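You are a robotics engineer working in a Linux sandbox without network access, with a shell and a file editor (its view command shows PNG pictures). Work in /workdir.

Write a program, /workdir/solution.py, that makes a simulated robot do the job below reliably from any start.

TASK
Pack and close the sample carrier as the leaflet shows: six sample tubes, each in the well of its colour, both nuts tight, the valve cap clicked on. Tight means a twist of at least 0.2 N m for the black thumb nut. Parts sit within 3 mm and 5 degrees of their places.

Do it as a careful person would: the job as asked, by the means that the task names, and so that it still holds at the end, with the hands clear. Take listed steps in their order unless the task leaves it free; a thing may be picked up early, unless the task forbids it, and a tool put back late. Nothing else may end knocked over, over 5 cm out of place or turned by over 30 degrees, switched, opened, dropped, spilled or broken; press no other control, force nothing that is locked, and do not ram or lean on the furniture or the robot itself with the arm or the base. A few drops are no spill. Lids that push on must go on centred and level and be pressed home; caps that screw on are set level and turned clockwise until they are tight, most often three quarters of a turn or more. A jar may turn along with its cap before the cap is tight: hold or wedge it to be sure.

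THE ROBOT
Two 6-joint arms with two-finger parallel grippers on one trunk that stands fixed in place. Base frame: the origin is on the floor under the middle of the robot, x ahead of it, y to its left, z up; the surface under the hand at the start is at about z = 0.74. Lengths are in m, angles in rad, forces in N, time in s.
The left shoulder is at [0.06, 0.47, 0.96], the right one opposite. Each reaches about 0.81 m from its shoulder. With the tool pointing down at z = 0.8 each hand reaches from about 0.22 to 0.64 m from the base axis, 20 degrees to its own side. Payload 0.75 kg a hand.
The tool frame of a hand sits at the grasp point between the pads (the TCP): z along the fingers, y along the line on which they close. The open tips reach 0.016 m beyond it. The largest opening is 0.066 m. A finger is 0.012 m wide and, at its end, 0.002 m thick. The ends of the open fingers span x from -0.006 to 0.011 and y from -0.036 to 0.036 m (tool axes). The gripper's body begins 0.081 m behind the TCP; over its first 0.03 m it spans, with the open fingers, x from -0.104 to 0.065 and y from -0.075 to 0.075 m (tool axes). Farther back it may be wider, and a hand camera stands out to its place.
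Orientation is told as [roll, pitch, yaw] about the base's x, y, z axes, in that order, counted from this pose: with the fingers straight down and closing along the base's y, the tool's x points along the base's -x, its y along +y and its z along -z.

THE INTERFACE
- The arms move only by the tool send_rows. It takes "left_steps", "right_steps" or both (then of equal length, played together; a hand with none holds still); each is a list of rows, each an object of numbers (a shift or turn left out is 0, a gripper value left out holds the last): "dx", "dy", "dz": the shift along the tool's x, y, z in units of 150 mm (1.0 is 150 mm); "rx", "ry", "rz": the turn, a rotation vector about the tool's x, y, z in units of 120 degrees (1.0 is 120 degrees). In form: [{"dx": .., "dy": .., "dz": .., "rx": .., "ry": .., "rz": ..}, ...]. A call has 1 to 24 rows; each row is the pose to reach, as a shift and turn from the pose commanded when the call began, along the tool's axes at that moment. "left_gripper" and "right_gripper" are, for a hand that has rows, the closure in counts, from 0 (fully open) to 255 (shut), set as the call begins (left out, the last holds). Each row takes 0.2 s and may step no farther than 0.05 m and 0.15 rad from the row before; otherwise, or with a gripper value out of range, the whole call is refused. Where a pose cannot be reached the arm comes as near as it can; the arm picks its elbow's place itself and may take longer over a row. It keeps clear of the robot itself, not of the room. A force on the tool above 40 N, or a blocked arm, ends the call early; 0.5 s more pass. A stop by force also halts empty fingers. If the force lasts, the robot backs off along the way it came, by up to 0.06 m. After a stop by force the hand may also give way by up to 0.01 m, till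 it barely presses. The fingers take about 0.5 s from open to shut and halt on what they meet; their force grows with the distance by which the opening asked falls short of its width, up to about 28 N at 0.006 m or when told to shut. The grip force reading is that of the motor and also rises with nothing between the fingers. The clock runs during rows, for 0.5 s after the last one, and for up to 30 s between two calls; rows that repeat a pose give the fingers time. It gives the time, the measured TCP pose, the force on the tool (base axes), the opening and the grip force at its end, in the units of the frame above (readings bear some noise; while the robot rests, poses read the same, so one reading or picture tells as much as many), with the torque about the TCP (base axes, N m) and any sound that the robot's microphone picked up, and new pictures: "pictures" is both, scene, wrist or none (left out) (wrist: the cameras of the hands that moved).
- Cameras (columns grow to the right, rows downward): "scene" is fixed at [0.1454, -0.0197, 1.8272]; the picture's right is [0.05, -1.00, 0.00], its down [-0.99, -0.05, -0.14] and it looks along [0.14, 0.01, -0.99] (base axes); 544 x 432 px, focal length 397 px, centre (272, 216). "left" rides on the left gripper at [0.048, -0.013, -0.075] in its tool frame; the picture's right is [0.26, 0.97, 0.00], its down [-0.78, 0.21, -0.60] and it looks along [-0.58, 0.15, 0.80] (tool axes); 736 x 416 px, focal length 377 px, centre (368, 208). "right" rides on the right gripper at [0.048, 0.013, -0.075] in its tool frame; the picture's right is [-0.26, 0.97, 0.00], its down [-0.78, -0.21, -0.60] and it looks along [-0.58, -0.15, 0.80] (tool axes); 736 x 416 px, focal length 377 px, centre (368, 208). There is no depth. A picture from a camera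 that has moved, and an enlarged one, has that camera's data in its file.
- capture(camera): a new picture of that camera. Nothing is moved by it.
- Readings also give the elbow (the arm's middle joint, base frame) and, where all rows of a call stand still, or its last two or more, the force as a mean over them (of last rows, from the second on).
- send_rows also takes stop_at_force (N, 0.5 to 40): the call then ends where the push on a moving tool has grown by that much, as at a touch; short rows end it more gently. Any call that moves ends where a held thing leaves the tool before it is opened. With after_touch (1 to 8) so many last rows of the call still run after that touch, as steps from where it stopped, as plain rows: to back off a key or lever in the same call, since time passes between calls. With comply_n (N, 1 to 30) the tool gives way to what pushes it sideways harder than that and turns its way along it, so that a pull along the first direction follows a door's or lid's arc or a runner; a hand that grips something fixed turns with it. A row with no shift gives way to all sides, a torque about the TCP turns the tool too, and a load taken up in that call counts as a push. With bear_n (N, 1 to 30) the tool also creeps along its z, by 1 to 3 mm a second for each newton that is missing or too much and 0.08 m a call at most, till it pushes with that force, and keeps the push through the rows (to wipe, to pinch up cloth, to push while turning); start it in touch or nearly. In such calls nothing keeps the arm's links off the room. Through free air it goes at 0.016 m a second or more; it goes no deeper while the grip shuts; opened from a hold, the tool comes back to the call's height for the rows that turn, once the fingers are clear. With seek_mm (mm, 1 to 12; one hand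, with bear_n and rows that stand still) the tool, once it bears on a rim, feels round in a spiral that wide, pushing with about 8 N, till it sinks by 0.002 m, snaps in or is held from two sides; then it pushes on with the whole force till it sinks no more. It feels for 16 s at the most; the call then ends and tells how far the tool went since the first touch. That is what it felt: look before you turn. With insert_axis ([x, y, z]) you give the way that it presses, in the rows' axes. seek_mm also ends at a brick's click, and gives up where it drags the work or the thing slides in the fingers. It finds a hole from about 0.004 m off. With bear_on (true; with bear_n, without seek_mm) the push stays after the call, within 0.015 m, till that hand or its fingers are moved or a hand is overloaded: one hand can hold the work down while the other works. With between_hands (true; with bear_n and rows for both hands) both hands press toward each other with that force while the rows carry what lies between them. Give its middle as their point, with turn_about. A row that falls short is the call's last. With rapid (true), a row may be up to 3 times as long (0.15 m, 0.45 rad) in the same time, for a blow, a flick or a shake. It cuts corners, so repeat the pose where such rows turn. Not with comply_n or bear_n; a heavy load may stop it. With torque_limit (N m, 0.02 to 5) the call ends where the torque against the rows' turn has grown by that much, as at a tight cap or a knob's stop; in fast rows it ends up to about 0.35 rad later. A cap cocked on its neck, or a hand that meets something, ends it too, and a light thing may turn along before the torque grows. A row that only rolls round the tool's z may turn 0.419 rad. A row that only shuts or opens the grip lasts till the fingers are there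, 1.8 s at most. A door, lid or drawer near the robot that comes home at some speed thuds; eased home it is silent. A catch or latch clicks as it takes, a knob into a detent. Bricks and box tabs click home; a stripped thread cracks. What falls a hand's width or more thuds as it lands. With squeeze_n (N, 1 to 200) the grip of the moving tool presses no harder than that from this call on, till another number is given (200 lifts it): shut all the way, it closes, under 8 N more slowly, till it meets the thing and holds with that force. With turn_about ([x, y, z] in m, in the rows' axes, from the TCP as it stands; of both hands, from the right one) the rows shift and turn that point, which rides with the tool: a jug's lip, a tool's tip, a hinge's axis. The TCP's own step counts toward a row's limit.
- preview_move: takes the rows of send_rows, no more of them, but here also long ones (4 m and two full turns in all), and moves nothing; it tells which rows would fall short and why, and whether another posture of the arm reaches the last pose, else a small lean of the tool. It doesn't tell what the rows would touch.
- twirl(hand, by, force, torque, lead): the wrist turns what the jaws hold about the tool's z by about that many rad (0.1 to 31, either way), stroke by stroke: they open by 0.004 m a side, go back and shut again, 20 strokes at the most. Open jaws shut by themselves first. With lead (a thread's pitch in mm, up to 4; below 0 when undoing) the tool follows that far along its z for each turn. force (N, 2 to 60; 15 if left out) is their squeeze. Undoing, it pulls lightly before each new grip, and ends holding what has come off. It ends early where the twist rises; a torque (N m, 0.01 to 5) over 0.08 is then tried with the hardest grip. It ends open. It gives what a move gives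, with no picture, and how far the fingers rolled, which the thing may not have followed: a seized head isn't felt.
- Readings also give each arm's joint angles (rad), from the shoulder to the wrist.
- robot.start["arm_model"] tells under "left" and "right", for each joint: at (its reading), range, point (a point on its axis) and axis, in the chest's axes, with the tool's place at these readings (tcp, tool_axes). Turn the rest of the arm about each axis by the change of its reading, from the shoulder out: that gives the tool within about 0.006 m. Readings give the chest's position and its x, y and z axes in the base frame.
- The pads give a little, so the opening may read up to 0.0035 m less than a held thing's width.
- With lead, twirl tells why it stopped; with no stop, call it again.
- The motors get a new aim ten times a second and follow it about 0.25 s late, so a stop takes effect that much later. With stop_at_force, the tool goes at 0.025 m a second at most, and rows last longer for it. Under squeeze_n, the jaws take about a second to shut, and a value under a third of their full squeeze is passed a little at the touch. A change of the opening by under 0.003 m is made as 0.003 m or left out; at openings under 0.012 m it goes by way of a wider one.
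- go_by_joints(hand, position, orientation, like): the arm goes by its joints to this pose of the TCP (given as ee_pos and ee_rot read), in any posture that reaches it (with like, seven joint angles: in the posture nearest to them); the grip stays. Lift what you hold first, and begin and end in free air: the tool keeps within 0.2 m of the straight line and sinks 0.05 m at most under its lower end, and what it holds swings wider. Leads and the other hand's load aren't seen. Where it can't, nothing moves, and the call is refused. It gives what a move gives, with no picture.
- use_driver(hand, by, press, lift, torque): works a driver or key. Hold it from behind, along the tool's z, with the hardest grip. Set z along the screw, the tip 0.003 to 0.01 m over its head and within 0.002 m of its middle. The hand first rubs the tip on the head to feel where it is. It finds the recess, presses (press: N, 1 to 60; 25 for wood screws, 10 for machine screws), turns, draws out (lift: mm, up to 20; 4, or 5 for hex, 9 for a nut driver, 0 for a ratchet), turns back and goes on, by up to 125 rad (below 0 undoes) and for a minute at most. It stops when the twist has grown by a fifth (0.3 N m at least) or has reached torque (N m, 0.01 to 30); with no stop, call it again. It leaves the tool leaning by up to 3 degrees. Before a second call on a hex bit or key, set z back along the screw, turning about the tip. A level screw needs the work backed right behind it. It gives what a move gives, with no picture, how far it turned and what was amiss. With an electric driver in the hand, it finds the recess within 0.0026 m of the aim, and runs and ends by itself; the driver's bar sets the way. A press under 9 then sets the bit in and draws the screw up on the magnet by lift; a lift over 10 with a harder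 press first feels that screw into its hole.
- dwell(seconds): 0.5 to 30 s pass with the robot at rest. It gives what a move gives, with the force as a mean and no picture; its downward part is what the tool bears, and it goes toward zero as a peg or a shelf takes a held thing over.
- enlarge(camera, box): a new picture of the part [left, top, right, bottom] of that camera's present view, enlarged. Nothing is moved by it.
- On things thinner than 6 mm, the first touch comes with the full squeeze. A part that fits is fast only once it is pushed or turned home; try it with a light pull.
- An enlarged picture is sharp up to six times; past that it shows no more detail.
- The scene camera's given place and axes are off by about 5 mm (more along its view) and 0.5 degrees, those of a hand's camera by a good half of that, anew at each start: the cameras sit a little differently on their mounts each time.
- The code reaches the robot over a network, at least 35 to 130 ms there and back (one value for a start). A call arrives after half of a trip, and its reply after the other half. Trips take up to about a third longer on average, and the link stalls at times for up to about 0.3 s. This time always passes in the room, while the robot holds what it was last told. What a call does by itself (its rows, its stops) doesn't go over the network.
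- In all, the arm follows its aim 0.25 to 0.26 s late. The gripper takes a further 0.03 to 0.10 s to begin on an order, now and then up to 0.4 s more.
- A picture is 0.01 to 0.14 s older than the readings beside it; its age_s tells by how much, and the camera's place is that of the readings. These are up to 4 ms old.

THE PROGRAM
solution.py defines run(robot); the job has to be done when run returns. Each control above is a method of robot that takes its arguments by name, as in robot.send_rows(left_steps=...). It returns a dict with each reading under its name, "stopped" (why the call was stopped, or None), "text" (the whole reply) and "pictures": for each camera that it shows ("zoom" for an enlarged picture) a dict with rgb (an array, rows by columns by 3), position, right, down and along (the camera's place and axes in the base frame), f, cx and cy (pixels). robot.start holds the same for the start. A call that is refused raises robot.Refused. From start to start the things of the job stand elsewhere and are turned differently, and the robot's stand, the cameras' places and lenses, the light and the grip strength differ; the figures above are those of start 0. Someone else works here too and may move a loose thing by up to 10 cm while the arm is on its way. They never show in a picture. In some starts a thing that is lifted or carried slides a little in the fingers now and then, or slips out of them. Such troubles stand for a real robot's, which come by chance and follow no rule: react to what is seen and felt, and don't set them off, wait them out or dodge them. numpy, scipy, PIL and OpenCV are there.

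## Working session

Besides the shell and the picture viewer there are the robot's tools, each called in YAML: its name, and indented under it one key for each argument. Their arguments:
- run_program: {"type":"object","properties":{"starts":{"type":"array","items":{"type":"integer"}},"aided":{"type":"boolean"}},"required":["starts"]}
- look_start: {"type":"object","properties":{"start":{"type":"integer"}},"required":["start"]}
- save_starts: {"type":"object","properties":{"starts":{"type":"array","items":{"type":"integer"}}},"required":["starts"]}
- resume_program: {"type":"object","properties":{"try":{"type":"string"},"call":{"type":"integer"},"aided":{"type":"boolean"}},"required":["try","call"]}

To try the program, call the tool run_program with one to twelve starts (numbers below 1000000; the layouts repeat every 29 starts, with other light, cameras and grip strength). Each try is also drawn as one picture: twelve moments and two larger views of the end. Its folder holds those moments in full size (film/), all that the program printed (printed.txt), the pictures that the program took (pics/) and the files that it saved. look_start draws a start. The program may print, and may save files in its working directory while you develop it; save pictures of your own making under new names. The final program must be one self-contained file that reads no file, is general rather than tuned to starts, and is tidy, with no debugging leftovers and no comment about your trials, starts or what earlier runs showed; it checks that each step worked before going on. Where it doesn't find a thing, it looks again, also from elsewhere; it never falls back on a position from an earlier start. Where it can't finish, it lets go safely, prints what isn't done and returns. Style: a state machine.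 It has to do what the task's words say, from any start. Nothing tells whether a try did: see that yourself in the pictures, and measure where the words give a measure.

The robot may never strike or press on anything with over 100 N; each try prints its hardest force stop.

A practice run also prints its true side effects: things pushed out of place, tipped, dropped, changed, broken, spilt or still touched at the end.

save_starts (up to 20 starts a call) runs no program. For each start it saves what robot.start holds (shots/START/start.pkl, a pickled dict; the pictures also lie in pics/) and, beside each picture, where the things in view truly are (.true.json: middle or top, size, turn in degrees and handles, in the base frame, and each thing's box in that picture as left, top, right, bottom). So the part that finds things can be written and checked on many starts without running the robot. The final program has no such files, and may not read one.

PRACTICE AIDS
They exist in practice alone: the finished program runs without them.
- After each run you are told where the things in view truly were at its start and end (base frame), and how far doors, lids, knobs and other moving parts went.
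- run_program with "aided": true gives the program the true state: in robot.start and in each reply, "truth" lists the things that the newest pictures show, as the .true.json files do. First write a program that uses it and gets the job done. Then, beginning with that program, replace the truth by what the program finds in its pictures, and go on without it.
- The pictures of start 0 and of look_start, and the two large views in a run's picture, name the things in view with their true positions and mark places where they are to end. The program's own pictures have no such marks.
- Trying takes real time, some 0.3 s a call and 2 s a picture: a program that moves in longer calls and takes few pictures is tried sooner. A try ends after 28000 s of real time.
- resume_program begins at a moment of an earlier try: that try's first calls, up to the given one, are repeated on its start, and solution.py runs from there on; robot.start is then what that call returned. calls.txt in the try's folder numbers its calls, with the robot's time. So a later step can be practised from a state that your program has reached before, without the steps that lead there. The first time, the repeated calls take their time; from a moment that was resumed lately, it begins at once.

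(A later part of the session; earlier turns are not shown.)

```bash
cd /workdir && cat exp/dev.py; echo ------; cat exp/e9.py; echo ------; cat exp/e13.py; echo ------; cat exp/e14.py
```

```text
import pickle,time
np.set_printoptions(precision=2,suppress=True,linewidth=200)
LOG=[]; UNITS=np.repeat([1000,1/DEG],3)
def keep(tag,view=None,**k):
    if view is not None:
        k.setdefault('hidden',view.hidden>0); k['hidden']=np.packbits(k['hidden'])
        k.update(jpg=cv2.imencode('.png',view.rgb.astype(np.uint8))[1],f=view.f,c=view.centre+.5,pose=view.pose.copy())
    LOG.append(dict(tag=tag,**k))
NAMES={'carrier base':'base','gasket ring':'gasket','desiccant cartridge':'desiccant','keeper disc':'keeper','carrier bell':'bell','sample holder':'holder'}
def from_truth(P,truth):
    nuts=['first nut','second nut']
    for t in truth:
        n=NAMES.get(t['name'],t['name'].replace('sample ',''))
        if n=='black thumb nut': n=nuts.pop(0)
        if n in P and not P[n].packed: P[n].pose=upright(t['centre'][:2]+[t['foot_top_z'][0]],t['yaw']*DEG)
def err(a): return np.r_[(a.pose[:3,3]-a.goal[:3,3])*1000,untwist(a.pose@inv(a.goal))[3:]/DEG]
def park(a): return shift(*a.shoulder+[.17,0,.05])@pointing(0)
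def sight(eyes,name,base,wide):
    v=eyes.look(name,around(base[:3,3]+Z*BLOCK_TOP,.06+wide))
    ks=(-.04,0,.04) if wide>.012 else (0,)
    sc,p=max((slide(v,well_rings,shift(*(v.eye-base[:3,3])*k)@base@turn(Z*y*70*DEG),wide+.005,.001) for k in ks for y in ks),key=lambda r:r[0])
    f=refine([v],well_rings,p,[.02]*3+[.1]*3,(2,1.2,.8,.6,.4,.4))
    if f.support>.7 and f.count>250: eyes.note(name,v,f)
    else: print('bad sight',name,f.support,f.count)
    return v,f
def ring_colours(v,pose):
    cols=np.array([np.median(sample(v.rgb,v.pixels(carry(pose,w+Z*.0334+.016*spokes(np.arange(24)*15*DEG)))),0) for w in WELLS])
    from scipy.optimize import linear_sum_assignment as lsa
    ref=np.array([(200,30,30),(230,200,30),(30,140,50),(30,70,200),(230,230,230),(240,130,20)],float)
    return lsa(-unit(ref)@unit(cols).T)[1]
def setup(robot,nl=10,nr=6):
    link=Link(robot); arms={s:Arm(link,s) for s in('left','right')}; eyes=Eyes(link,arms); P=all_parts()
    from_truth(P,robot.start['truth'])
    for a in arms.values(): a.jump(park(a))
    from_truth(P,link.call('capture',camera='scene')['truth']); base=B0=P['base'].pose
    views=[]
    for a in arms.values():
        for x in (.24,.35,.46,.57,.68):
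            lean=np.arctan2(.45*(x-.24),.4)-20*DEG; p=gaze(a,np.array([x,.13+.29*a.sign,TABLE]),-15*DEG*a.sign,lean,1.07)
            if a.margin(p)<0: print('survey margin',a.margin(p))
            a.swing(p); half=eyes.blank[a.side].size/2
            views+=[eyes.enlarge(a.side,half*[k,0],half) for k in (0,1)]
        a.swing(park(a))
    half=eyes.blank['scene'].size/2
    views+=[eyes.enlarge('scene',half*[i,j],half) for i in (0,1) for j in (0,1)]
    raw=[v.pose for v in views]
    for a,n in zip(arms.values(),(nl,nr)):
        if not n: continue
        for i,p in enumerate(viewpoints(a,base[:3,3]+Z*BLOCK_TOP,n)):
            st=a.swing(p); v,f=sight(eyes,a.side,base,.045 if i<3 else .012)
            if f.count>450 and f.support>.8:
                for c,k in zip(COLOURS,ring_colours(v,f.pose)): P[c+' tube'].station=WELLS[k]
            if i<3 or i==n-1 or i==5: base=eyes.calibrate(base)
        a.swing(park(a))
    print('resid',eyes.residual.std(0),'base',untwist(inv(B0)@base)*UNITS,'t',link.reply['time_s'])
    for p in P.values():
        if p.pose is not None: p.pose=base@inv(B0)@p.pose
    for v,r in zip(views,raw):
        v.pose=eyes.camera(*v.source); keep('survey',v,cam=v.source[0],raw=r)
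    keep('world',P={n:p.pose for n,p in P.items()})
    return link,arms,eyes,P
def run(robot):
    try: job(robot)
    finally: pickle.dump(LOG,open('log.pkl','wb'))
def save_state(name,link,arms,eyes,P):
    st=dict(arms={s:{k:v for k,v in a.__dict__.items() if k!='link'} for s,a in arms.items()},blank=getattr(link,'blank',None) or link.robot.start.get('pictures'),se=eyes.scene_errors,
        P={n:(p.pose,p.station,p.packed) for n,p in P.items()})
    pickle.dump(st,open(name+'.pkl','wb')); print('STATE',name,link.reply['time_s'])
def load_state(robot,f):
    st=pickle.load(open(f,'rb')); link=Link(robot); link.reply=dict(link.call('dwell',seconds=.5),pictures=st['blank']); link.blank=st['blank']
    arms={s:Arm(link,s) for s in('left','right')}; eyes=Eyes(link,arms); eyes.scene_errors=st['se']; P=all_parts()
    for s,a in arms.items(): a.__dict__.update(st['arms'][s])
    for n,v in st['P'].items(): P[n].pose,P[n].station,P[n].packed=v
    return link,arms,eyes,P

def truth_again(link,P,HL,HR):
    for H in (HL,HR):
        if H.part: H.part=None; H.arm.load=0
        H.arm.grip(min(H.arm.gap+.01,.066) if H.arm.gap>.003 else .04); H.arm.goal=H.arm.pose; H.arm.line(shift(z=.05)@H.arm.pose); H.park()
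    t=link.call('capture',camera='scene')['truth']; old=P['base'].pose; from_truth(P,t); B0=P['base'].pose; P['base'].pose=old
    for x in t:
        if x['tilt']>20: raise GiveUp('lying '+x['name'])
def bring(part,P,HL,HR,watch=False,H=None):
    L,R=HL.arm,HR.arm; goal=part.release(P['base'].pose); p=plan_move(P,L,part,goal)
    print('==',part.name,L.link.reply['time_s'])
    if not p or p.cost>2.5:
        for spot in free_spots(P,part):
            r=plan_move(P,R,part,shift(*spot))
            if not r: continue
            HL.park(); HR.pick(part,r.take); HR.put_down(r.put,spot); HR.park()
            p=plan_move(P,L,part,goal); break
    print('  plan lean',round(np.arcsin(-p.take[2,0])/DEG),round(p.cost,1))
    if watch: HR.watch(P['base'].place+Z*.03)
    HL.pick(part,p.take); HL.seat(p.put,('right',) if watch else ()); HL.let_go(part.home(P['base'].pose)); part.packed=True
    if part.name=='gasket':
        for k in range(4):
            v=HL.eyes.look('right',around(P['base'].place,.09,0,.06)); b=refine([v],base_shape,P['base'].pose,BASE_SLACK).pose
            shape=lambda eye:in_sight(eye,[band(eye,.0598,.0005,.0055,'green','top bottom')],[post(.051,-.01,.008)])
            f=max((refine([v],shape,part.home(b)@shift(z=h)@turn(spokes(a)*h/.07),[.5*MM,.5*MM,5*MM,.1,.1,.01]) for h in (0,.005,.009) for a in (np.arange(6)*60*DEG if h else [0])),key=lambda f:f.support)
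            rel=inv(part.home(b))@f.pose; keep('after',v,name='gasket',fit=f.pose); top=rel[2,3]+.056*tilt_of(rel); print('  gasket',rel[2,3]*1000,tilt_of(rel)/DEG,f.support,f.count)
            if top<.003: break
            HL.press_gasket(np.arctan2(-f.pose[1,2],-f.pose[0,2]))
    if watch:
        keep('after',HL.eyes.look('right',around(P['base'].place,.12,0,.06)),name=part.name,fit=part.pose); HR.park()
------
def job(robot):
    link,arms,eyes,P=setup(robot); HL,HR=(Hand(a,eyes,P) for a in arms.values())
    try:
        for part in list(P.values())[:10]:
            if part.name in('gasket','red tube','keeper','bell'): save_state(part.name.split()[0],link,arms,eyes,P)
            for k in range(3):
                try: bring(part,P,HL,HR,part.name in('bell','gasket')); break
                except Setback as e:
                    print('SETBACK',e)
                    if 'go in' in str(e): return
                    truth_again(link,P,HL,HR)
        HL.park(); HR.park(); save_state('nut',link,arms,eyes,P)
    except GiveUp as e: print('GIVEUP',e)
    print(' '*1500)
------
def snd(link): return [l for l in link.reply['text'].split('\n') if not l.startswith(('left','right','time','chest'))]
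def stud_shape(eye):
    return joined([band(eye,0.0029,0.0,0.0084,'any','top'),circle(Z*.009,.0023,'any')])
def carrier_shape(eye):
    flange=flange_shape(eye-Z*BELL_SEAT); flange.points+=Z*BELL_SEAT
    return in_sight(eye,[rounded(corners(0.228,0.136,0.03),PLATE_TOP,'any'),flange],[post(.057,.03,.107)])
def see_stud(H,nut):
    base=H.parts['base']; goal=nut.home(base.pose)
    v=H.eyes.look(H.arm.side,np.r_[around(goal[:3,3],.04,.014,.01),nut.bounds(H.carried,.005)])
    H.study_hold([v])
    for hull in nut.hulls(H.carried): v.hide(hull)
    f=refine([v],carrier_shape,base.pose,BASE_SLACK,(3,2,1.2,.7,.5)); print('  carrier',untwist(inv(base.pose)@f.pose)*UNITS,f.support,f.count)
    g=refine([v],stud_shape,nut.home(f.pose),[MM,MM,.1*MM,.001,.001,.001],(1.2,.7,.5,.3)); print('  stud',untwist(inv(nut.home(f.pose))@g.pose)*UNITS,g.support,g.count)
    keep('stud',v,name='base',fit=f.pose)
    return upright([*g.pose[:2,3],goal[2,3]])
def mount(H,nut,S):
    a=H.arm; P=H.parts; goal=nut.home(P['base'].pose); p=plan_move(P,a,nut,goal); print(p.cost,np.arcsin(-p.take[2,0])/DEG)
    H.pick(nut,p.take); put=H.aim(p.put,goal)
    for k in range(3):
        H.travel(shift(z=.035)@put); goal=see_stud(H,nut); put=H.aim(p.put,goal)
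        a.settle(shift(z=.0115)@put,[H.held[:3,3]],.5*MM)
        a.line(shift(z=.002)@put,pace=.002); d=H.carried[:3,3]-goal[:3,3]; print('  on',d*1000,a.link.reply[a.side+'_wrist_force'])
        if d[2]<.0075: break
    nut.pose=upright([*H.carried[:2,3],goal[2,3]]); nut.packed=True; H.part=None; a.load=0; nut.h=.0057; a.grip(.034,rows=3); a.line(shift(z=.03)@a.goal,pace=.01); approach(H,nut,S)
def strokes(H,nut,S,n,limit,stops=2):
    a=H.arm; link=a.link; g=a.side+'_gripper'; hits=0
    for k in range(n):
        c=nut.place.copy(); top=tool_on(nut,c+Z*(nut.h-.002),S.heading,S.lean)
        path=[a.joints(top)]*3+a.straight(top,[spun(top,-S.arc*s,c) for s in np.linspace(0,1,9)[1:]],.01)
        st=a.send(a.aims_for(path),torque_limit=limit,**{g:255})
        off=carry(inv(a.pose),c+Z*(nut.h+.008))[1]; nut.pose[:2,3]-=.5*off*a.pose[:2,1]
        turned=wrapped(yaw_of(top@inv(a.pose)))/DEG
        if st or k%6==0 or k>26: print(k,(st or '')[:110],'off %.1f z %.1f turn %.0f'%(off*1000,(a.pose[2,3]-top[2,3])*1000,turned),link.reply[a.side+'_ft_torque'][2],link.reply[a.side+'_wrist_force'],a.gap,snd(link) if not st else '')
        nut.h=max(nut.h-S.arc/2/np.pi*MM,0); top=tool_on(nut,nut.place+Z*(nut.h-.002),S.heading,S.lean)
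        back=wrapped(yaw_of(top@inv(a.goal)))
        a.send(a.aims_for([a.joints(a.goal)]*2+a.straight(a.goal,[spun(top,-back*s,nut.place) for s in (.75,.5,.25,0)],.01)),**{g:int(255*(1-.034/.066))})
        hits+=bool(st)
        if hits>=stops: break
    a.line(shift(z=.04)@a.goal,pace=.01)
    v=H.eyes.look(a.side,around(nut.place,.035,.014,.02)); keep('nut',v,name=nut.name,fit=shift(z=nut.h)@nut.pose)
    print('  TRUTH',[(t['name'],t['centre'],t['tilt']) for t in link.call('capture',camera=a.side)['truth'] if 'nut' in t['name'] or 'carrier' in t['name']],link.reply['time_s'])
def approach(H,nut,S):
    top=tool_on(nut,nut.place+Z*nut.h,S.heading,S.lean); H.arm.grip(.036,rows=1); H.travel(shift(z=.03)@top); H.arm.line(top,pace=.006)
def job(robot):
    s=7 if robot.start['time_s']<TCUT else 13
    link,arms,eyes,P=load_state(robot,f'/workdir/runs/016_start{START}/nut.pkl'); HL,HR=(Hand(a,eyes,P) for a in arms.values()); L,R=HL.arm,HR.arm
    B=P['base'].pose; near,far=sorted(STUDS,key=lambda st:flat(carry(B,st)-L.shoulder))
    A,Bn=P['second nut'],P['first nut']; A.station=near; Bn.station=far
    SA=plan_strokes(P,L,A,A.home(B)); mount(HL,A,SA); strokes(HL,A,SA,27,.3); save_state('n1',link,arms,eyes,P)
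    SB=plan_strokes(P,L,Bn,Bn.home(B)); print(SB.lean/DEG,SB.heading/DEG,SB.arc/DEG); mount(HL,Bn,SB); strokes(HL,Bn,SB,50,.3)
    save_state('n2',link,arms,eyes,P); approach(HL,A,SA); strokes(HL,A,SA,24,.3)
    approach(HL,Bn,SB); strokes(HL,Bn,SB,6,.3)
    HL.park(); save_state('tight',link,arms,eyes,P); pickle.dump([(S.lean,S.heading,S.arc) for S in (SA,SB)],open('S.pkl','wb'))
TCUT=0; START=7
------
def snd(link): return [l for l in link.reply['text'].split('\n') if not l.startswith(('left','right','time','chest'))]
def stud_shape(eye):
    return joined([band(eye,0.0029,0.0,0.0084,'any','top'),circle(Z*.009,.0023,'any')])
def carrier_shape(eye):
    flange=flange_shape(eye-Z*BELL_SEAT); flange.points+=Z*BELL_SEAT
    return in_sight(eye,[rounded(corners(0.228,0.136,0.03),PLATE_TOP,'any'),flange],[post(.057,.03,.107)])
def see_stud(H,nut):
    base=H.parts['base']; goal=nut.home(base.pose)
    v=H.eyes.look(H.arm.side,np.r_[around(goal[:3,3],.04,.014,.01),nut.bounds(H.carried,.005)])
    H.study_hold([v])
    for hull in nut.hulls(H.carried): v.hide(hull)
    f=refine([v],carrier_shape,base.pose,BASE_SLACK,(3,2,1.2,.7,.5)); print('  carrier',untwist(inv(base.pose)@f.pose)*UNITS,f.support,f.count)
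    g=refine([v],stud_shape,nut.home(f.pose),[MM,MM,.1*MM,.001,.001,.001],(1.2,.7,.5,.3)); print('  stud',untwist(inv(nut.home(f.pose))@g.pose)*UNITS,g.support,g.count)
    keep('stud',v,name='base',fit=f.pose)
    return upright([*g.pose[:2,3],goal[2,3]])
def mount(H,nut,S):
    a=H.arm; P=H.parts; goal=nut.home(P['base'].pose); p=plan_move(P,a,nut,goal); print(p.cost,np.arcsin(-p.take[2,0])/DEG)
    H.pick(nut,p.take); put=H.aim(p.put,goal)
    for k in range(3):
        H.travel(shift(z=.035)@put); goal=see_stud(H,nut); put=H.aim(p.put,goal)
        a.settle(shift(z=.0115)@put,[H.held[:3,3]],.5*MM)
        a.line(shift(z=.002)@put,pace=.002); d=H.carried[:3,3]-goal[:3,3]; print('  on',d*1000,a.link.reply[a.side+'_wrist_force'])
        if d[2]<.0075: break
    nut.pose=upright([*H.carried[:2,3],goal[2,3]]); nut.packed=True; H.part=None; a.load=0; nut.h=.0057; a.grip(.034,rows=3); a.line(shift(z=.03)@a.goal,pace=.01); approach(H,nut,S)
def strokes(H,nut,S,n,limit,stops=2):
    a=H.arm; link=a.link; g=a.side+'_gripper'; hits=0
    for k in range(n):
        c=nut.place.copy(); top=tool_on(nut,c+Z*(nut.h-.002),S.heading,S.lean)
        path=[a.joints(top)]*3+a.straight(top,[spun(top,-S.arc*s,c) for s in np.linspace(0,1,9)[1:]],.01)
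        st=a.send(a.aims_for(path),torque_limit=limit,**{g:255})
        off=carry(inv(a.pose),c+Z*(nut.h+.008))[1]; nut.pose[:2,3]-=.5*off*a.pose[:2,1]
        turned=wrapped(yaw_of(top@inv(a.pose)))/DEG
        if st or k%6==0 or k>26: print(k,(st or '')[:110],'off %.1f z %.1f turn %.0f'%(off*1000,(a.pose[2,3]-top[2,3])*1000,turned),link.reply[a.side+'_ft_torque'][2],link.reply[a.side+'_wrist_force'],a.gap,snd(link) if not st else '')
        nut.h=max(nut.h-S.arc/2/np.pi*MM,0); top=tool_on(nut,nut.place+Z*(nut.h-.002),S.heading,S.lean)
        back=wrapped(yaw_of(top@inv(a.goal)))
        a.send(a.aims_for([a.joints(a.goal)]*2+a.straight(a.goal,[spun(top,-back*s,nut.place) for s in (.75,.5,.25,0)],.01)),**{g:int(255*(1-.034/.066))})
        hits+=bool(st)
        if hits>=stops: break
    a.line(shift(z=.04)@a.goal,pace=.01)
    v=H.eyes.look(a.side,around(nut.place,.035,.014,.02)); keep('nut',v,name=nut.name,fit=shift(z=nut.h)@nut.pose)
    print('  TRUTH',[(t['name'],t['centre'],t['tilt']) for t in link.call('capture',camera=a.side)['truth'] if 'nut' in t['name'] or 'carrier' in t['name']],link.reply['time_s'])
def approach(H,nut,S):
    top=tool_on(nut,nut.place+Z*nut.h,S.heading,S.lean); H.arm.grip(.036,rows=1); H.travel(shift(z=.03)@top); H.arm.line(top,pace=.006)

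def resync(a,rise=.03):
    a.link.call('send_rows',**{a.side+'_steps':[{}]*3+[dict(zip(('dx','dy','dz'),(a.pose[2,:3]*rise*k/.15).tolist())) for k in (.3,.6,1,1)],a.side+'_gripper':int(255*(1-.036/.066))})
    p=a.pose; a.jump(p); print('  resync',err(a))
def see_nut(H,nut):
    v=H.eyes.look(H.arm.side,around(nut.place,.03,.005,.02)); g=shift(z=nut.h)@nut.pose
    p=slide(v,nut.shape,g,.01,.7*MM)[1]; p=shift(*v.on_plane(v.pixels(carry(p,Z*.01)),g[2,3]+.01)-Z*.01)
    f=refine([v],nut.shape,p,STANDING); keep('nut',v,name=nut.name,fit=f.pose); print('  nut',(f.pose-g)[:3,3]*1000,f.support); nut.pose[:2,3]=f.pose[:2,3]
def truth(link,cam): print('  TRUTH',[(t['name'][-5:],t['centre'],t['yaw'],t['tilt']) for t in link.call('capture',camera=cam)['truth'] if 'nut' in t['name'] or 'carrier b' in t['name']],link.reply['time_s'])
def probe(H,nut,S,n):
    a=H.arm; link=a.link
    for k in range(n):
        c=nut.place.copy(); top=tool_on(nut,c+Z*(nut.h-.001),S.heading,S.lean); a.line(top,pace=.006); a.grip(0,rows=4); out=[]
        for s in np.linspace(0,1,7)[1:]:
            a.line(spun(top,-S.arc*s,c)); tq=link.reply[a.side+'_ft_torque'][2]
            out.append('%.0f:%.2f'%(wrapped(yaw_of(top@inv(a.pose)))/DEG,tq)+''.join(snd(link)))
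        print(k,out,a.gap,link.reply[a.side+'_gripper_force']); a.grip(.036,rows=3); a.line(*[spun(top,-S.arc*s,c) for s in (.75,.5,.25,0)])
    a.line(shift(z=.03)@a.goal); truth(link,a.side)
def job(robot):
    link,arms,eyes,P=load_state(robot,f'/workdir/runs/021_start7/n1.pkl'); HL,HR=(Hand(a,eyes,P) for a in arms.values()); L,R=HL.arm,HR.arm
    B=P['base'].pose; near,far=sorted(STUDS,key=lambda st:flat(carry(B,st)-L.shoulder))
    A,Bn=P['second nut'],P['first nut']; A.station=near; Bn.station=far; A.h=.001; Bn.h=-.0005
    Bn.pose=Bn.home(B); SA=plan_strokes(P,L,A,A.home(B)); SB=plan_strokes(P,L,Bn,Bn.home(B))
    resync(L); see_nut(HL,Bn); truth(link,'left'); probe(HL,Bn,SB,4)
    HL.travel(shift(z=.03)@tool_on(A,A.place,SA.heading,SA.lean)); see_nut(HL,A); probe(HL,A,SA,4)
    HL.park(); save_state('tight',link,arms,eyes,P)
```

```bash
cd /workdir && cat exp/e18.py; echo ------; cat exp/e19.py; echo ------; cat exp/e20.py; echo -----; cat exp/show.py; echo; ls runs | tail -30; ls runs/028_start117; nproc; free -g
```

```text
def snd(link): return [l for l in link.reply['text'].split('\n') if not l.startswith(('left','right','time','chest'))]
def stud_shape(eye):
    return joined([band(eye,0.0029,0.0,0.0084,'any','top'),circle(Z*.009,.0023,'any')])
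def carrier_shape(eye):
    flange=flange_shape(eye-Z*BELL_SEAT); flange.points+=Z*BELL_SEAT
    return in_sight(eye,[rounded(corners(0.228,0.136,0.03),PLATE_TOP,'any'),flange],[post(.057,.03,.107)])
def see_stud(H,nut):
    base=H.parts['base']; goal=nut.home(base.pose)
    v=H.eyes.look(H.arm.side,np.r_[around(goal[:3,3],.04,.014,.01),nut.bounds(H.carried,.005)])
    H.study_hold([v])
    for hull in nut.hulls(H.carried): v.hide(hull)
    f=refine([v],carrier_shape,base.pose,BASE_SLACK,(3,2,1.2,.7,.5)); print('  carrier',untwist(inv(base.pose)@f.pose)*UNITS,f.support,f.count)
    g=refine([v],stud_shape,nut.home(f.pose),[MM,MM,.1*MM,.001,.001,.001],(1.2,.7,.5,.3)); print('  stud',untwist(inv(nut.home(f.pose))@g.pose)*UNITS,g.support,g.count)
    keep('stud',v,name='base',fit=f.pose)
    return upright([*g.pose[:2,3],goal[2,3]])
def mount(H,nut,S):
    a=H.arm; P=H.parts; goal=nut.home(P['base'].pose); p=plan_move(P,a,nut,goal); print(p.cost,np.arcsin(-p.take[2,0])/DEG)
    H.pick(nut,p.take); put=H.aim(p.put,goal)
    for k in range(3):
        H.travel(shift(z=.035)@put); goal=see_stud(H,nut); put=H.aim(p.put,goal)
        a.settle(shift(z=.0115)@put,[H.held[:3,3]],.5*MM)
        a.line(shift(z=.002)@put,pace=.002); d=H.carried[:3,3]-goal[:3,3]; print('  on',d*1000,a.link.reply[a.side+'_wrist_force'])
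        if d[2]<.0075: break
    nut.pose=upright([*H.carried[:2,3],goal[2,3]]); nut.packed=True; H.part=None; a.load=0; nut.h=.0057; a.grip(.034,rows=3); a.line(shift(z=.03)@a.goal,pace=.01); approach(H,nut,S)
def strokes(H,nut,S,n,limit,stops=2):
    a=H.arm; link=a.link; g=a.side+'_gripper'; hits=0
    for k in range(n):
        c=nut.place.copy(); top=tool_on(nut,c+Z*(nut.h-.002),S.heading,S.lean)
        path=[a.joints(top)]*3+a.straight(top,[spun(top,-S.arc*s,c) for s in np.linspace(0,1,9)[1:]],.01)
        st=a.send(a.aims_for(path),torque_limit=limit,**{g:255})
        off=carry(inv(a.pose),c+Z*(nut.h+.008))[1]; nut.pose[:2,3]-=.5*off*a.pose[:2,1]
        turned=wrapped(yaw_of(top@inv(a.pose)))/DEG
        if st or k%6==0 or k>26: print(k,(st or '')[:110],'off %.1f z %.1f turn %.0f'%(off*1000,(a.pose[2,3]-top[2,3])*1000,turned),link.reply[a.side+'_ft_torque'][2],link.reply[a.side+'_wrist_force'],a.gap,snd(link) if not st else '')
        nut.h=max(nut.h-S.arc/2/np.pi*MM,0); top=tool_on(nut,nut.place+Z*(nut.h-.002),S.heading,S.lean)
        back=wrapped(yaw_of(top@inv(a.goal)))
        a.send(a.aims_for([a.joints(a.goal)]*2+a.straight(a.goal,[spun(top,-back*s,nut.place) for s in (.75,.5,.25,0)],.01)),**{g:int(255*(1-.034/.066))})
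        hits+=bool(st)
        if hits>=stops: break
    a.line(shift(z=.04)@a.goal,pace=.01)
    v=H.eyes.look(a.side,around(nut.place,.035,.014,.02)); keep('nut',v,name=nut.name,fit=shift(z=nut.h)@nut.pose)
    print('  TRUTH',[(t['name'],t['centre'],t['tilt']) for t in link.call('capture',camera=a.side)['truth'] if 'nut' in t['name'] or 'carrier' in t['name']],link.reply['time_s'])
def approach(H,nut,S):
    top=tool_on(nut,nut.place+Z*nut.h,S.heading,S.lean); H.arm.grip(.036,rows=1); H.travel(shift(z=.03)@top); H.arm.line(top,pace=.006)

def resync(a,rise=.03):
    a.link.call('send_rows',**{a.side+'_steps':[{}]*3+[dict(zip(('dx','dy','dz'),(a.pose[2,:3]*rise*k/.15).tolist())) for k in (.3,.6,1,1)],a.side+'_gripper':int(255*(1-.036/.066))})
    p=a.pose; a.jump(p); print('  resync',err(a))
def see_nut(H,nut):
    v=H.eyes.look(H.arm.side,around(nut.place,.03,.005,.02)); g=shift(z=nut.h)@nut.pose
    p=slide(v,nut.shape,g,.01,.7*MM)[1]; p=shift(*v.on_plane(v.pixels(carry(p,Z*.01)),g[2,3]+.01)-Z*.01)
    f=refine([v],nut.shape,p,STANDING); keep('nut',v,name=nut.name,fit=f.pose); print('  nut',(f.pose-g)[:3,3]*1000,f.support); nut.pose[:2,3]=f.pose[:2,3]
def truth(link,cam): print('  TRUTH',[(t['name'][-5:],t['centre'],t['yaw'],t['tilt']) for t in link.call('capture',camera=cam)['truth'] if 'nut' in t['name'] or 'carrier b' in t['name']],link.reply['time_s'])

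def T(link):
    t=link.call('capture',camera='right')['truth']
    return ' '.join('%s z%.0f y%.0f'%(x['name'][-3:],x['centre'][2]*1000,x['yaw']) for x in t if 'nut' in x['name'] or 'bell' in x['name'])

def probe(H,nut,S,limits):
    a=H.arm; link=a.link; g=a.side+'_gripper'
    H.travel(shift(z=.03)@tool_on(nut,nut.place,S.heading,S.lean))
    for lim in limits:
        see_nut(H,nut); c=nut.place.copy(); top=tool_on(nut,c+Z*(nut.h-.003),S.heading,S.lean); a.line(top,pace=.006)
        path=[a.joints(top)]*3+a.straight(top,[spun(top,-S.arc*s,c) for s in np.linspace(0,1,9)[1:]],.01); t0=link.reply['time_s']
        bad=a.send(a.aims_for(path),torque_limit=lim,**{g:255})
        print(lim,(bad or '')[:45],'turn %.1f tq %.2f'%(wrapped(yaw_of(top@inv(a.pose)))/DEG,link.reply[a.side+'_ft_torque'][2]),(carry(inv(a.pose),c+Z*.008)[:2]*1000).round(1),'gap %.1f t %.1f'%(a.gap*1000,link.reply['time_s']-t0),T(link)[14:])
        resync(a); a.line(shift(z=.03)@top)
def knob_shape(eye):
    return in_sight(eye,[band(eye,0.0128,0.0864,0.1095,'any'),circle(Z*.111,.0117,'any'),band(eye,0.0049,0.111,0.120,'any'),circle(Z*.121,.004,'any')],cores(KNOB_POSTS))
def job(robot):
    link,arms,eyes,P=load_state(robot,f'/workdir/runs/025_start7/tight.pkl'); HL,HR=(Hand(a,eyes,P) for a in arms.values()); L,R=HL.arm,HR.arm
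    A,Bn=P['second nut'],P['first nut']; A.h=.000; Bn.h=-.000
    d=Bn.place-A.place; B=P['base'].pose=upright([*((A.place+Bn.place)/2)[:2],TABLE],np.arctan2(d[1],d[0]))
    for p in P.values():
        if p.packed and 'nut' not in p.name: p.pose=p.home(B)
    SA=plan_strokes(P,L,A,A.home(B)); SB=plan_strokes(P,L,Bn,Bn.home(B))
    HR.arm.grip(FULL_GAP,rows=1); HR.face(B[:3,3]+[-.03,0,0],35*DEG,25*DEG,1.0); print(T(link))
    probe(HL,A,SA,[.2,.25,.3,.4,.5]); probe(HL,Bn,SB,[.2,.25,.3,.4,.5])
    cap=P['valve cap']; g=cap.home(B); p=plan_move(P,L,cap,g); HL.pick(cap,p.take); put=HL.aim(p.put,g); HL.travel(shift(z=.035)@put)
    def W(t): keep('w '+t,eyes.look('right',around(g[:3,3],.02,.02,.03)))
    v=eyes.look('left',around(g[:3,3],.03,.02,.05)); HL.study_hold([v])
    for h in cap.hulls(HL.carried): v.hide(h)
    bell=P['bell']; q=slide(v,knob_shape,bell.pose,.006,.0005)[1]; f=refine([v],knob_shape,bell.pose,[4*MM,4*MM,.3*MM,.001,.001,.001],start=q); print('knob',(f.pose-bell.pose)[:3,3]*1000,f.support,f.count)
    keep('stem',v,name='bell',fit=f.pose); g=shift(*carry(f.pose,Z*.111)); put=HL.aim(p.put,g)
    L.settle(shift(z=.0125)@put,[HL.held[:3,3]],.5*MM); W('above')
    for z,ld in ((.008,0),(.004,0),(0,0),(0,-.5),(0,-1),(0,-1.5),(0,-2),(0,-2.5),(0,-3)):
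        L.load=ld; st=L.line(shift(z=z)@put,pace=.002); print(z,ld,st,(HL.carried[:3,3]-g[:3,3])*1000,link.reply['left_wrist_force'],snd(link))
        if st: break
    W('down'); L.load=0; L.line(put); L.load=.5; L.line(put); print('pull',(HL.carried[:3,3]-g[:3,3])*1000); L.load=0; L.line(put); HL.let_go(g); W('free'); cap.packed=True; print(T(link))
    save_state('capped',link,arms,eyes,P)
    top=tool_on(A,A.place-Z*.003,SA.heading-30*DEG,SA.lean); L.grip(.036,rows=1); HL.travel(shift(z=.03)@top); L.line(top,pace=.006); L.grip(0)
    d=spokes(L.heading_to(A.place)+np.pi+60*DEG)*.03
    for k in (1,2,3):
        st=L.line(shift(*d*k)@top,pace=.005); print('tow',st,err(L),link.reply['left_wrist_force'],L.gap,T(link))
    L.grip(.04); L.line(shift(z=.04)@L.goal); HL.park(); HR.park()
------
def snd(link): return [l for l in link.reply['text'].split('\n') if not l.startswith(('left','right','time','chest'))]
def stud_shape(eye):
    return joined([band(eye,0.0029,0.0,0.0084,'any','top'),circle(Z*.009,.0023,'any')])
def carrier_shape(eye):
    flange=flange_shape(eye-Z*BELL_SEAT); flange.points+=Z*BELL_SEAT
    return in_sight(eye,[rounded(corners(0.228,0.136,0.03),PLATE_TOP,'any'),flange],[post(.057,.03,.107)])
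def see_stud(H,nut):
    base=H.parts['base']; goal=nut.home(base.pose)
    v=H.eyes.look(H.arm.side,np.r_[around(goal[:3,3],.04,.014,.01),nut.bounds(H.carried,.005)])
    H.study_hold([v])
    for hull in nut.hulls(H.carried): v.hide(hull)
    f=refine([v],carrier_shape,base.pose,BASE_SLACK,(3,2,1.2,.7,.5)); print('  carrier',untwist(inv(base.pose)@f.pose)*UNITS,f.support,f.count)
    g=refine([v],stud_shape,nut.home(f.pose),[MM,MM,.1*MM,.001,.001,.001],(1.2,.7,.5,.3)); print('  stud',untwist(inv(nut.home(f.pose))@g.pose)*UNITS,g.support,g.count)
    keep('stud',v,name='base',fit=f.pose)
    return upright([*g.pose[:2,3],goal[2,3]])
def mount(H,nut,S):
    a=H.arm; P=H.parts; goal=nut.home(P['base'].pose); p=plan_move(P,a,nut,goal); print(p.cost,np.arcsin(-p.take[2,0])/DEG)
    H.pick(nut,p.take); put=H.aim(p.put,goal)
    for k in range(3):
        H.travel(shift(z=.035)@put); goal=see_stud(H,nut); put=H.aim(p.put,goal)
        a.settle(shift(z=.0115)@put,[H.held[:3,3]],.5*MM)
        a.line(shift(z=.002)@put,pace=.002); d=H.carried[:3,3]-goal[:3,3]; print('  on',d*1000,a.link.reply[a.side+'_wrist_force'])
        if d[2]<.0075: break
    nut.pose=upright([*H.carried[:2,3],goal[2,3]]); nut.packed=True; H.part=None; a.load=0; nut.h=.0057; a.grip(.034,rows=3); a.line(shift(z=.03)@a.goal,pace=.01); approach(H,nut,S)
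def strokes(H,nut,S,n,limit,stops=2):
    a=H.arm; link=a.link; g=a.side+'_gripper'; hits=0
    for k in range(n):
        c=nut.place.copy(); top=tool_on(nut,c+Z*(nut.h-.002),S.heading,S.lean)
        path=[a.joints(top)]*3+a.straight(top,[spun(top,-S.arc*s,c) for s in np.linspace(0,1,9)[1:]],.01)
        st=a.send(a.aims_for(path),torque_limit=limit,**{g:255})
        off=carry(inv(a.pose),c+Z*(nut.h+.008))[1]; nut.pose[:2,3]-=.5*off*a.pose[:2,1]
        turned=wrapped(yaw_of(top@inv(a.pose)))/DEG
        if st or k%6==0 or k>26: print(k,(st or '')[:110],'off %.1f z %.1f turn %.0f'%(off*1000,(a.pose[2,3]-top[2,3])*1000,turned),link.reply[a.side+'_ft_torque'][2],link.reply[a.side+'_wrist_force'],a.gap,snd(link) if not st else '')
        nut.h=max(nut.h-S.arc/2/np.pi*MM,0); top=tool_on(nut,nut.place+Z*(nut.h-.002),S.heading,S.lean)
        back=wrapped(yaw_of(top@inv(a.goal)))
        a.send(a.aims_for([a.joints(a.goal)]*2+a.straight(a.goal,[spun(top,-back*s,nut.place) for s in (.75,.5,.25,0)],.01)),**{g:int(255*(1-.034/.066))})
        hits+=bool(st)
        if hits>=stops: break
    a.line(shift(z=.04)@a.goal,pace=.01)
    v=H.eyes.look(a.side,around(nut.place,.035,.014,.02)); keep('nut',v,name=nut.name,fit=shift(z=nut.h)@nut.pose)
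    print('  TRUTH',[(t['name'],t['centre'],t['tilt']) for t in link.call('capture',camera=a.side)['truth'] if 'nut' in t['name'] or 'carrier' in t['name']],link.reply['time_s'])
def approach(H,nut,S):
    top=tool_on(nut,nut.place+Z*nut.h,S.heading,S.lean); H.arm.grip(.036,rows=1); H.travel(shift(z=.03)@top); H.arm.line(top,pace=.006)

def resync(a,rise=.03):
    a.link.call('send_rows',**{a.side+'_steps':[{}]*3+[dict(zip(('dx','dy','dz'),(a.pose[2,:3]*rise*k/.15).tolist())) for k in (.3,.6,1,1)],a.side+'_gripper':int(255*(1-.036/.066))})
    p=a.pose; a.jump(p); print('  resync',err(a))
def see_nut(H,nut):
    v=H.eyes.look(H.arm.side,around(nut.place,.03,.005,.02)); g=shift(z=nut.h)@nut.pose
    p=slide(v,nut.shape,g,.01,.7*MM)[1]; p=shift(*v.on_plane(v.pixels(carry(p,Z*.01)),g[2,3]+.01)-Z*.01)
    f=refine([v],nut.shape,p,STANDING); keep('nut',v,name=nut.name,fit=f.pose); print('  nut',(f.pose-g)[:3,3]*1000,f.support); nut.pose[:2,3]=f.pose[:2,3]
def truth(link,cam): print('  TRUTH',[(t['name'][-5:],t['centre'],t['yaw'],t['tilt']) for t in link.call('capture',camera=cam)['truth'] if 'nut' in t['name'] or 'carrier b' in t['name']],link.reply['time_s'])

def T(link):
    t=link.call('capture',camera='right')['truth']
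    return ' '.join('%s z%.0f y%.0f'%(x['name'][-3:],x['centre'][2]*1000,x['yaw']) for x in t if 'nut' in x['name'] or 'bell' in x['name'])

def probe(H,nut,S,limits):
    a=H.arm; link=a.link; g=a.side+'_gripper'
    H.travel(shift(z=.03)@tool_on(nut,nut.place,S.heading,S.lean))
    for lim in limits:
        see_nut(H,nut); c=nut.place.copy(); top=tool_on(nut,c+Z*(nut.h-.003),S.heading,S.lean); a.line(top,pace=.006)
        path=[a.joints(top)]*3+a.straight(top,[spun(top,-S.arc*s,c) for s in np.linspace(0,1,9)[1:]],.01); t0=link.reply['time_s']
        bad=a.send(a.aims_for(path),torque_limit=lim,**{g:255})
        print(lim,(bad or '')[:45],'turn %.1f tq %.2f'%(wrapped(yaw_of(top@inv(a.pose)))/DEG,link.reply[a.side+'_ft_torque'][2]),(carry(inv(a.pose),c+Z*.008)[:2]*1000).round(1),'gap %.1f t %.1f'%(a.gap*1000,link.reply['time_s']-t0),T(link)[14:])
        resync(a); a.line(shift(z=.03)@top)
def knob_shape(eye):
    return in_sight(eye,[band(eye,0.0128,0.0864,0.1095,'any'),circle(Z*.111,.0117,'any'),band(eye,0.0049,0.111,0.120,'any'),circle(Z*.121,.004,'any')],cores(KNOB_POSTS))

def job(robot):
    link,arms,eyes,P=load_state(robot,f'/workdir/runs/026_start7/capped.pkl'); HL,HR=(Hand(a,eyes,P) for a in arms.values()); L,R=HL.arm,HR.arm
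    A=P['second nut']; SA=plan_strokes(P,L,A,A.home(P['base'].pose))
    top=tool_on(A,A.place-Z*.003,SA.heading-30*DEG,SA.lean); L.grip(.036,rows=1); HL.travel(shift(z=.03)@top); L.line(top,pace=.006); L.grip(0)
    d=spokes(L.heading_to(A.place)+np.pi+60*DEG)*.03
    for k in (1,2,3,4,5):
        st=L.line(shift(*d*k)@top,pace=.005); print('tow',st,err(L),link.reply['left_wrist_force'],L.gap,T(link))
    L.line(L.pose); L.grip(.04); L.line(shift(z=.04)@L.goal); HL.park(); HR.park()
------
def job(robot):
    link=Link(robot); arms={s:Arm(link,s) for s in('left','right')}; eyes=Eyes(link,arms); P=all_parts(); seen={}
    oc=link.call
    def call(name,**k):
        r=oc(name,**k)
        for t in r.get('truth',[]): seen[t['name'],tuple(t['centre']) if 'nut' in t['name'] else 0]=t
        return r
    link.call=call
    for a in arms.values(): a.jump(park(a))
    views=[]
    for a in arms.values():
        for x in np.linspace(.22,.70,9):
            lean=np.arctan2(.45*(x-.24),.4)-20*DEG; p=gaze(a,np.array([x,.09+.24*a.sign,TABLE]),-15*DEG*a.sign,lean,1.07)
            if a.margin(p)<0: print('survey margin',x,a.margin(p))
            a.swing(p); views.append(eyes.enlarge(a.side,np.zeros(2),eyes.blank[a.side].size))
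        a.swing(park(a))
    raw=[v.pose for v in views]; from_truth(P,list(seen.values())); base=B0=P['base'].pose
    for a,n in zip(arms.values(),(10,6)):
        for i,p in enumerate(viewpoints(a,base[:3,3]+Z*BLOCK_TOP,n)):
            st=a.swing(p); v,f=sight(eyes,a.side,base,.045 if i<3 else .012); keep('sight',v,name='base',fit=f.pose,sup=f.support,count=f.count,cam=a.side)
            if i<3 or i==n-1 or i==5: base=eyes.calibrate(base)
        a.swing(park(a))
    print('resid',eyes.residual.std(0),'base',untwist(inv(B0)@base)*UNITS,'t',link.reply['time_s'])
    for v,r in zip(views,raw):
        v.pose=eyes.camera(*v.source); keep('survey',v,cam=v.source[0],raw=r,q=v.source[1])
    keep('world',truth=list(seen.values()),B0=B0,base=base,errors={s:a.errors for s,a in arms.items()})
-----
# usage: show.py run filter [cols] ; filter is a python expr on e,i
from t1 import *
def load(run):
    L=pickle.load(open(f'/workdir/runs/{run}/log.pkl','rb'))
    for e in L:
        if 'jpg' in e:
            rgb=cv2.imdecode(e['jpg'],1); v=View(dict(rgb=rgb,f=e['f'],cx=e['c'][0],cy=e['c'][1]),e['pose'])
            v.hidden=np.unpackbits(e['hidden'])[:v.hidden.size].reshape(v.hidden.shape).astype(np.float32); e['v']=v
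    return L
P=all_parts()
def over(e,dim=True):
    v=e['v']; sets=[]
    if e.get('fit') is not None and P[e['name']].shape: sets=[(traced(v,P[e['name']].shape,e['fit'])[1],(0,255,255))]
    h=v.hidden; v.hidden=h*0; im=draw(v,sets); v.hidden=h
    cs,_=cv2.findContours(np.uint8(h>0),cv2.RETR_LIST,cv2.CHAIN_APPROX_SIMPLE); cv2.drawContours(im,cs,-1,(255,0,255),1)
    cv2.putText(im,f"{e['i']} {e['tag']} {e.get('name','')}",(5,20),0,.7,(255,255,0),2); return im
if __name__=='__main__':
    ims=[]
    for run in sys.argv[1].split(','):
        L=load(run)
        for i,e in enumerate(L):
            e['i']=i; tag=e['tag']; name=e.get('name',''); n=len(L)
            if 'v' in e and eval(sys.argv[2]): ims.append(over(e))
    print(len(ims)); sheet(ims[:int(sys.argv[4]) if len(sys.argv)>4 else 12],int(sys.argv[3]) if len(sys.argv)>3 else 3,W=1800)

013_start6
014_start0
014_start2
015_start0
016_start13
016_start2
016_start7
017_start7
018_start7
019_start7
020_start7
021_start7
022_start7
023_start7
024_start7
025_start7
026_start7
027_start7
028_start116
028_start117
028_start118
028_start119
028_start120
028_start121
028_start122
028_start123
028_start124
028_start125
028_start126
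028_start127
calls.txt
film
film.png
log.pkl
pics
printed.txt
solution.py
2
               total        used        free      shared  buff/cache   available
Mem:               3           0           3           0           0           3
Swap:              0           0           0
```

```bash
cd /workdir && cat runs/028_start117/printed.txt | head -40; cut -c1-200 runs/028_start117/calls.txt | tail -50; cat exp/t1.py | head -40; cat runs/028_start119/printed.txt
```

```text
survey margin 0.45999999999999996 -0.13159369160776213
survey margin 0.52 -0.42404716301178624
survey margin 0.58 -0.42404716301178624
survey margin 0.64 -0.42404716301178624
survey margin 0.7 -0.42404716301178624
bad sight right 0.0 0
bad sight right 0.0 0
bad sight right 0.0 0
bad sight right 0.0 0
bad sight right 0.0 0
bad sight right 0.0 0
resid [2.31 1.53 1.39 0.25 0.78 1.28] base [  3.74 -13.6    0.     0.     0.    -0.36] t 116.5
32 35.5 s send_rows
33 35.7 s enlarge
34 37.1 s send_rows
35 37.3 s enlarge
36 38.8 s send_rows
37 38.9 s enlarge
38 40.6 s send_rows
39 40.7 s enlarge
40 46.3 s send_rows
41 51.8 s send_rows
42 55.0 s send_rows
43 55.2 s enlarge
44 60.9 s send_rows
45 61.0 s enlarge
46 64.4 s send_rows
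47 64.5 s enlarge
48 68.2 s send_rows
49 68.3 s enlarge
50 73.8 s send_rows
51 74.6 s send_rows
52 74.8 s enlarge
53 78.1 s send_rows
54 78.2 s enlarge
55 81.8 s send_rows
56 82.0 s enlarge
57 87.1 s send_rows
58 89.8 s send_rows
59 89.9 s enlarge
60 92.8 s send_rows
61 92.9 s enlarge
62 96.4 s send_rows
63 96.6 s enlarge
64 101.9 s send_rows
65 104.3 s send_rows
66 105.5 s send_rows
67 106.7 s send_rows
68 106.9 s enlarge
69 108.3 s send_rows
70 108.5 s enlarge
71 109.5 s send_rows
72 109.6 s enlarge
73 110.7 s send_rows
74 110.8 s enlarge
75 111.7 s send_rows
76 112.8 s send_rows
77 113.0 s enlarge
78 113.8 s send_rows
79 114.0 s enlarge
80 115.2 s send_rows
81 116.5 s send_rows
import sys,pickle,time; sys.path.insert(0,'/workdir/exp')
exec(''.join(open(f'/workdir/src/{n}.py').read() for n in('a_head','b_arm','c_vision','d_parts')))
np.set_printoptions(precision=2,suppress=True,linewidth=200)
from PIL import Image
def draw(v,sets,scale=1):
    im=cv2.resize(v.rgb.astype(np.uint8),None,fx=scale,fy=scale,interpolation=cv2.INTER_CUBIC)
    im[cv2.resize(v.hidden,im.shape[1::-1])>0]//=2
    for uv,c in sets:
        for u in uv:
            if np.isfinite(u).all() and abs(u).max()<5000: cv2.circle(im,(int(round(((u[0]+.5)*scale-.5)*16)),int(round(((u[1]+.5)*scale-.5)*16))),14,c,-1,cv2.LINE_AA,4)
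    return im
def sheet(ims,n,f='/workdir/v/a.png',W=2000):
    h=max(i.shape[0] for i in ims);w=max(i.shape[1] for i in ims); M=np.zeros((h*((len(ims)+n-1)//n),w*n,3),np.uint8)
    for k,i in enumerate(ims): M[k//n*h:k//n*h+i.shape[0],k%n*w:k%n*w+i.shape[1]]=i
    if M.shape[1]>W: M=cv2.resize(M,None,fx=W/M.shape[1],fy=W/M.shape[1],interpolation=cv2.INTER_AREA)
    Image.fromarray(M).save(f)
if __name__=='__main__':
  for s in (0,1,8):
    L=pickle.load(open(f'/workdir/runs/006_start{s}/log.pkl','rb'))
    t=[t for t in L[0]['rep']['truth'] if t['name']=='carrier base'][0]; B=upright(t['centre'][:2]+[TABLE],t['yaw']*DEG)
    class R: start=L[0]['rep']
    link=Link(R); out=[]
    for e in L:
        if e['tag']!='view': continue
        link.reply=e['at']; a=Arm(link,e['cam']); pic=e['rep']['pictures']['zoom']; v=View(pic,a.pose@a.lens()); v0=View(pic)
        t0=time.time()
        sc,p=max((slide(v,well_rings,shift(*(v.eye-B[:3,3])*k)@B@turn(Z*y*DEG),.04,.001) for k in(-.04,0,.04) for y in(-3,0,3)),key=lambda r:r[0])
        f=refine([v],well_rings,p,[.02]*3+[.1]*3,(2,1.2,.8,.6,.4,.4))
        out.append((round(sc),round(f.support,2),round(time.time()-t0,1)))
    print(out, untwist(inv(v0.pose)@v.pose)*1000)
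survey margin 0.45999999999999996 -0.12687152876982122
survey margin 0.52 -0.42404716301178624
survey margin 0.58 -0.42404716301178624
survey margin 0.64 -0.42404716301178624
survey margin 0.7 -0.42404716301178624
resid [4.06 2.72 1.84 0.82 0.89 1.08] base [-3.79 -8.7   0.    0.    0.    1.05] t 132.7
```

```bash
cd /workdir/exp && python3 show.py 028_start117 "tag=='survey'" 4 18
```

```text
18
```

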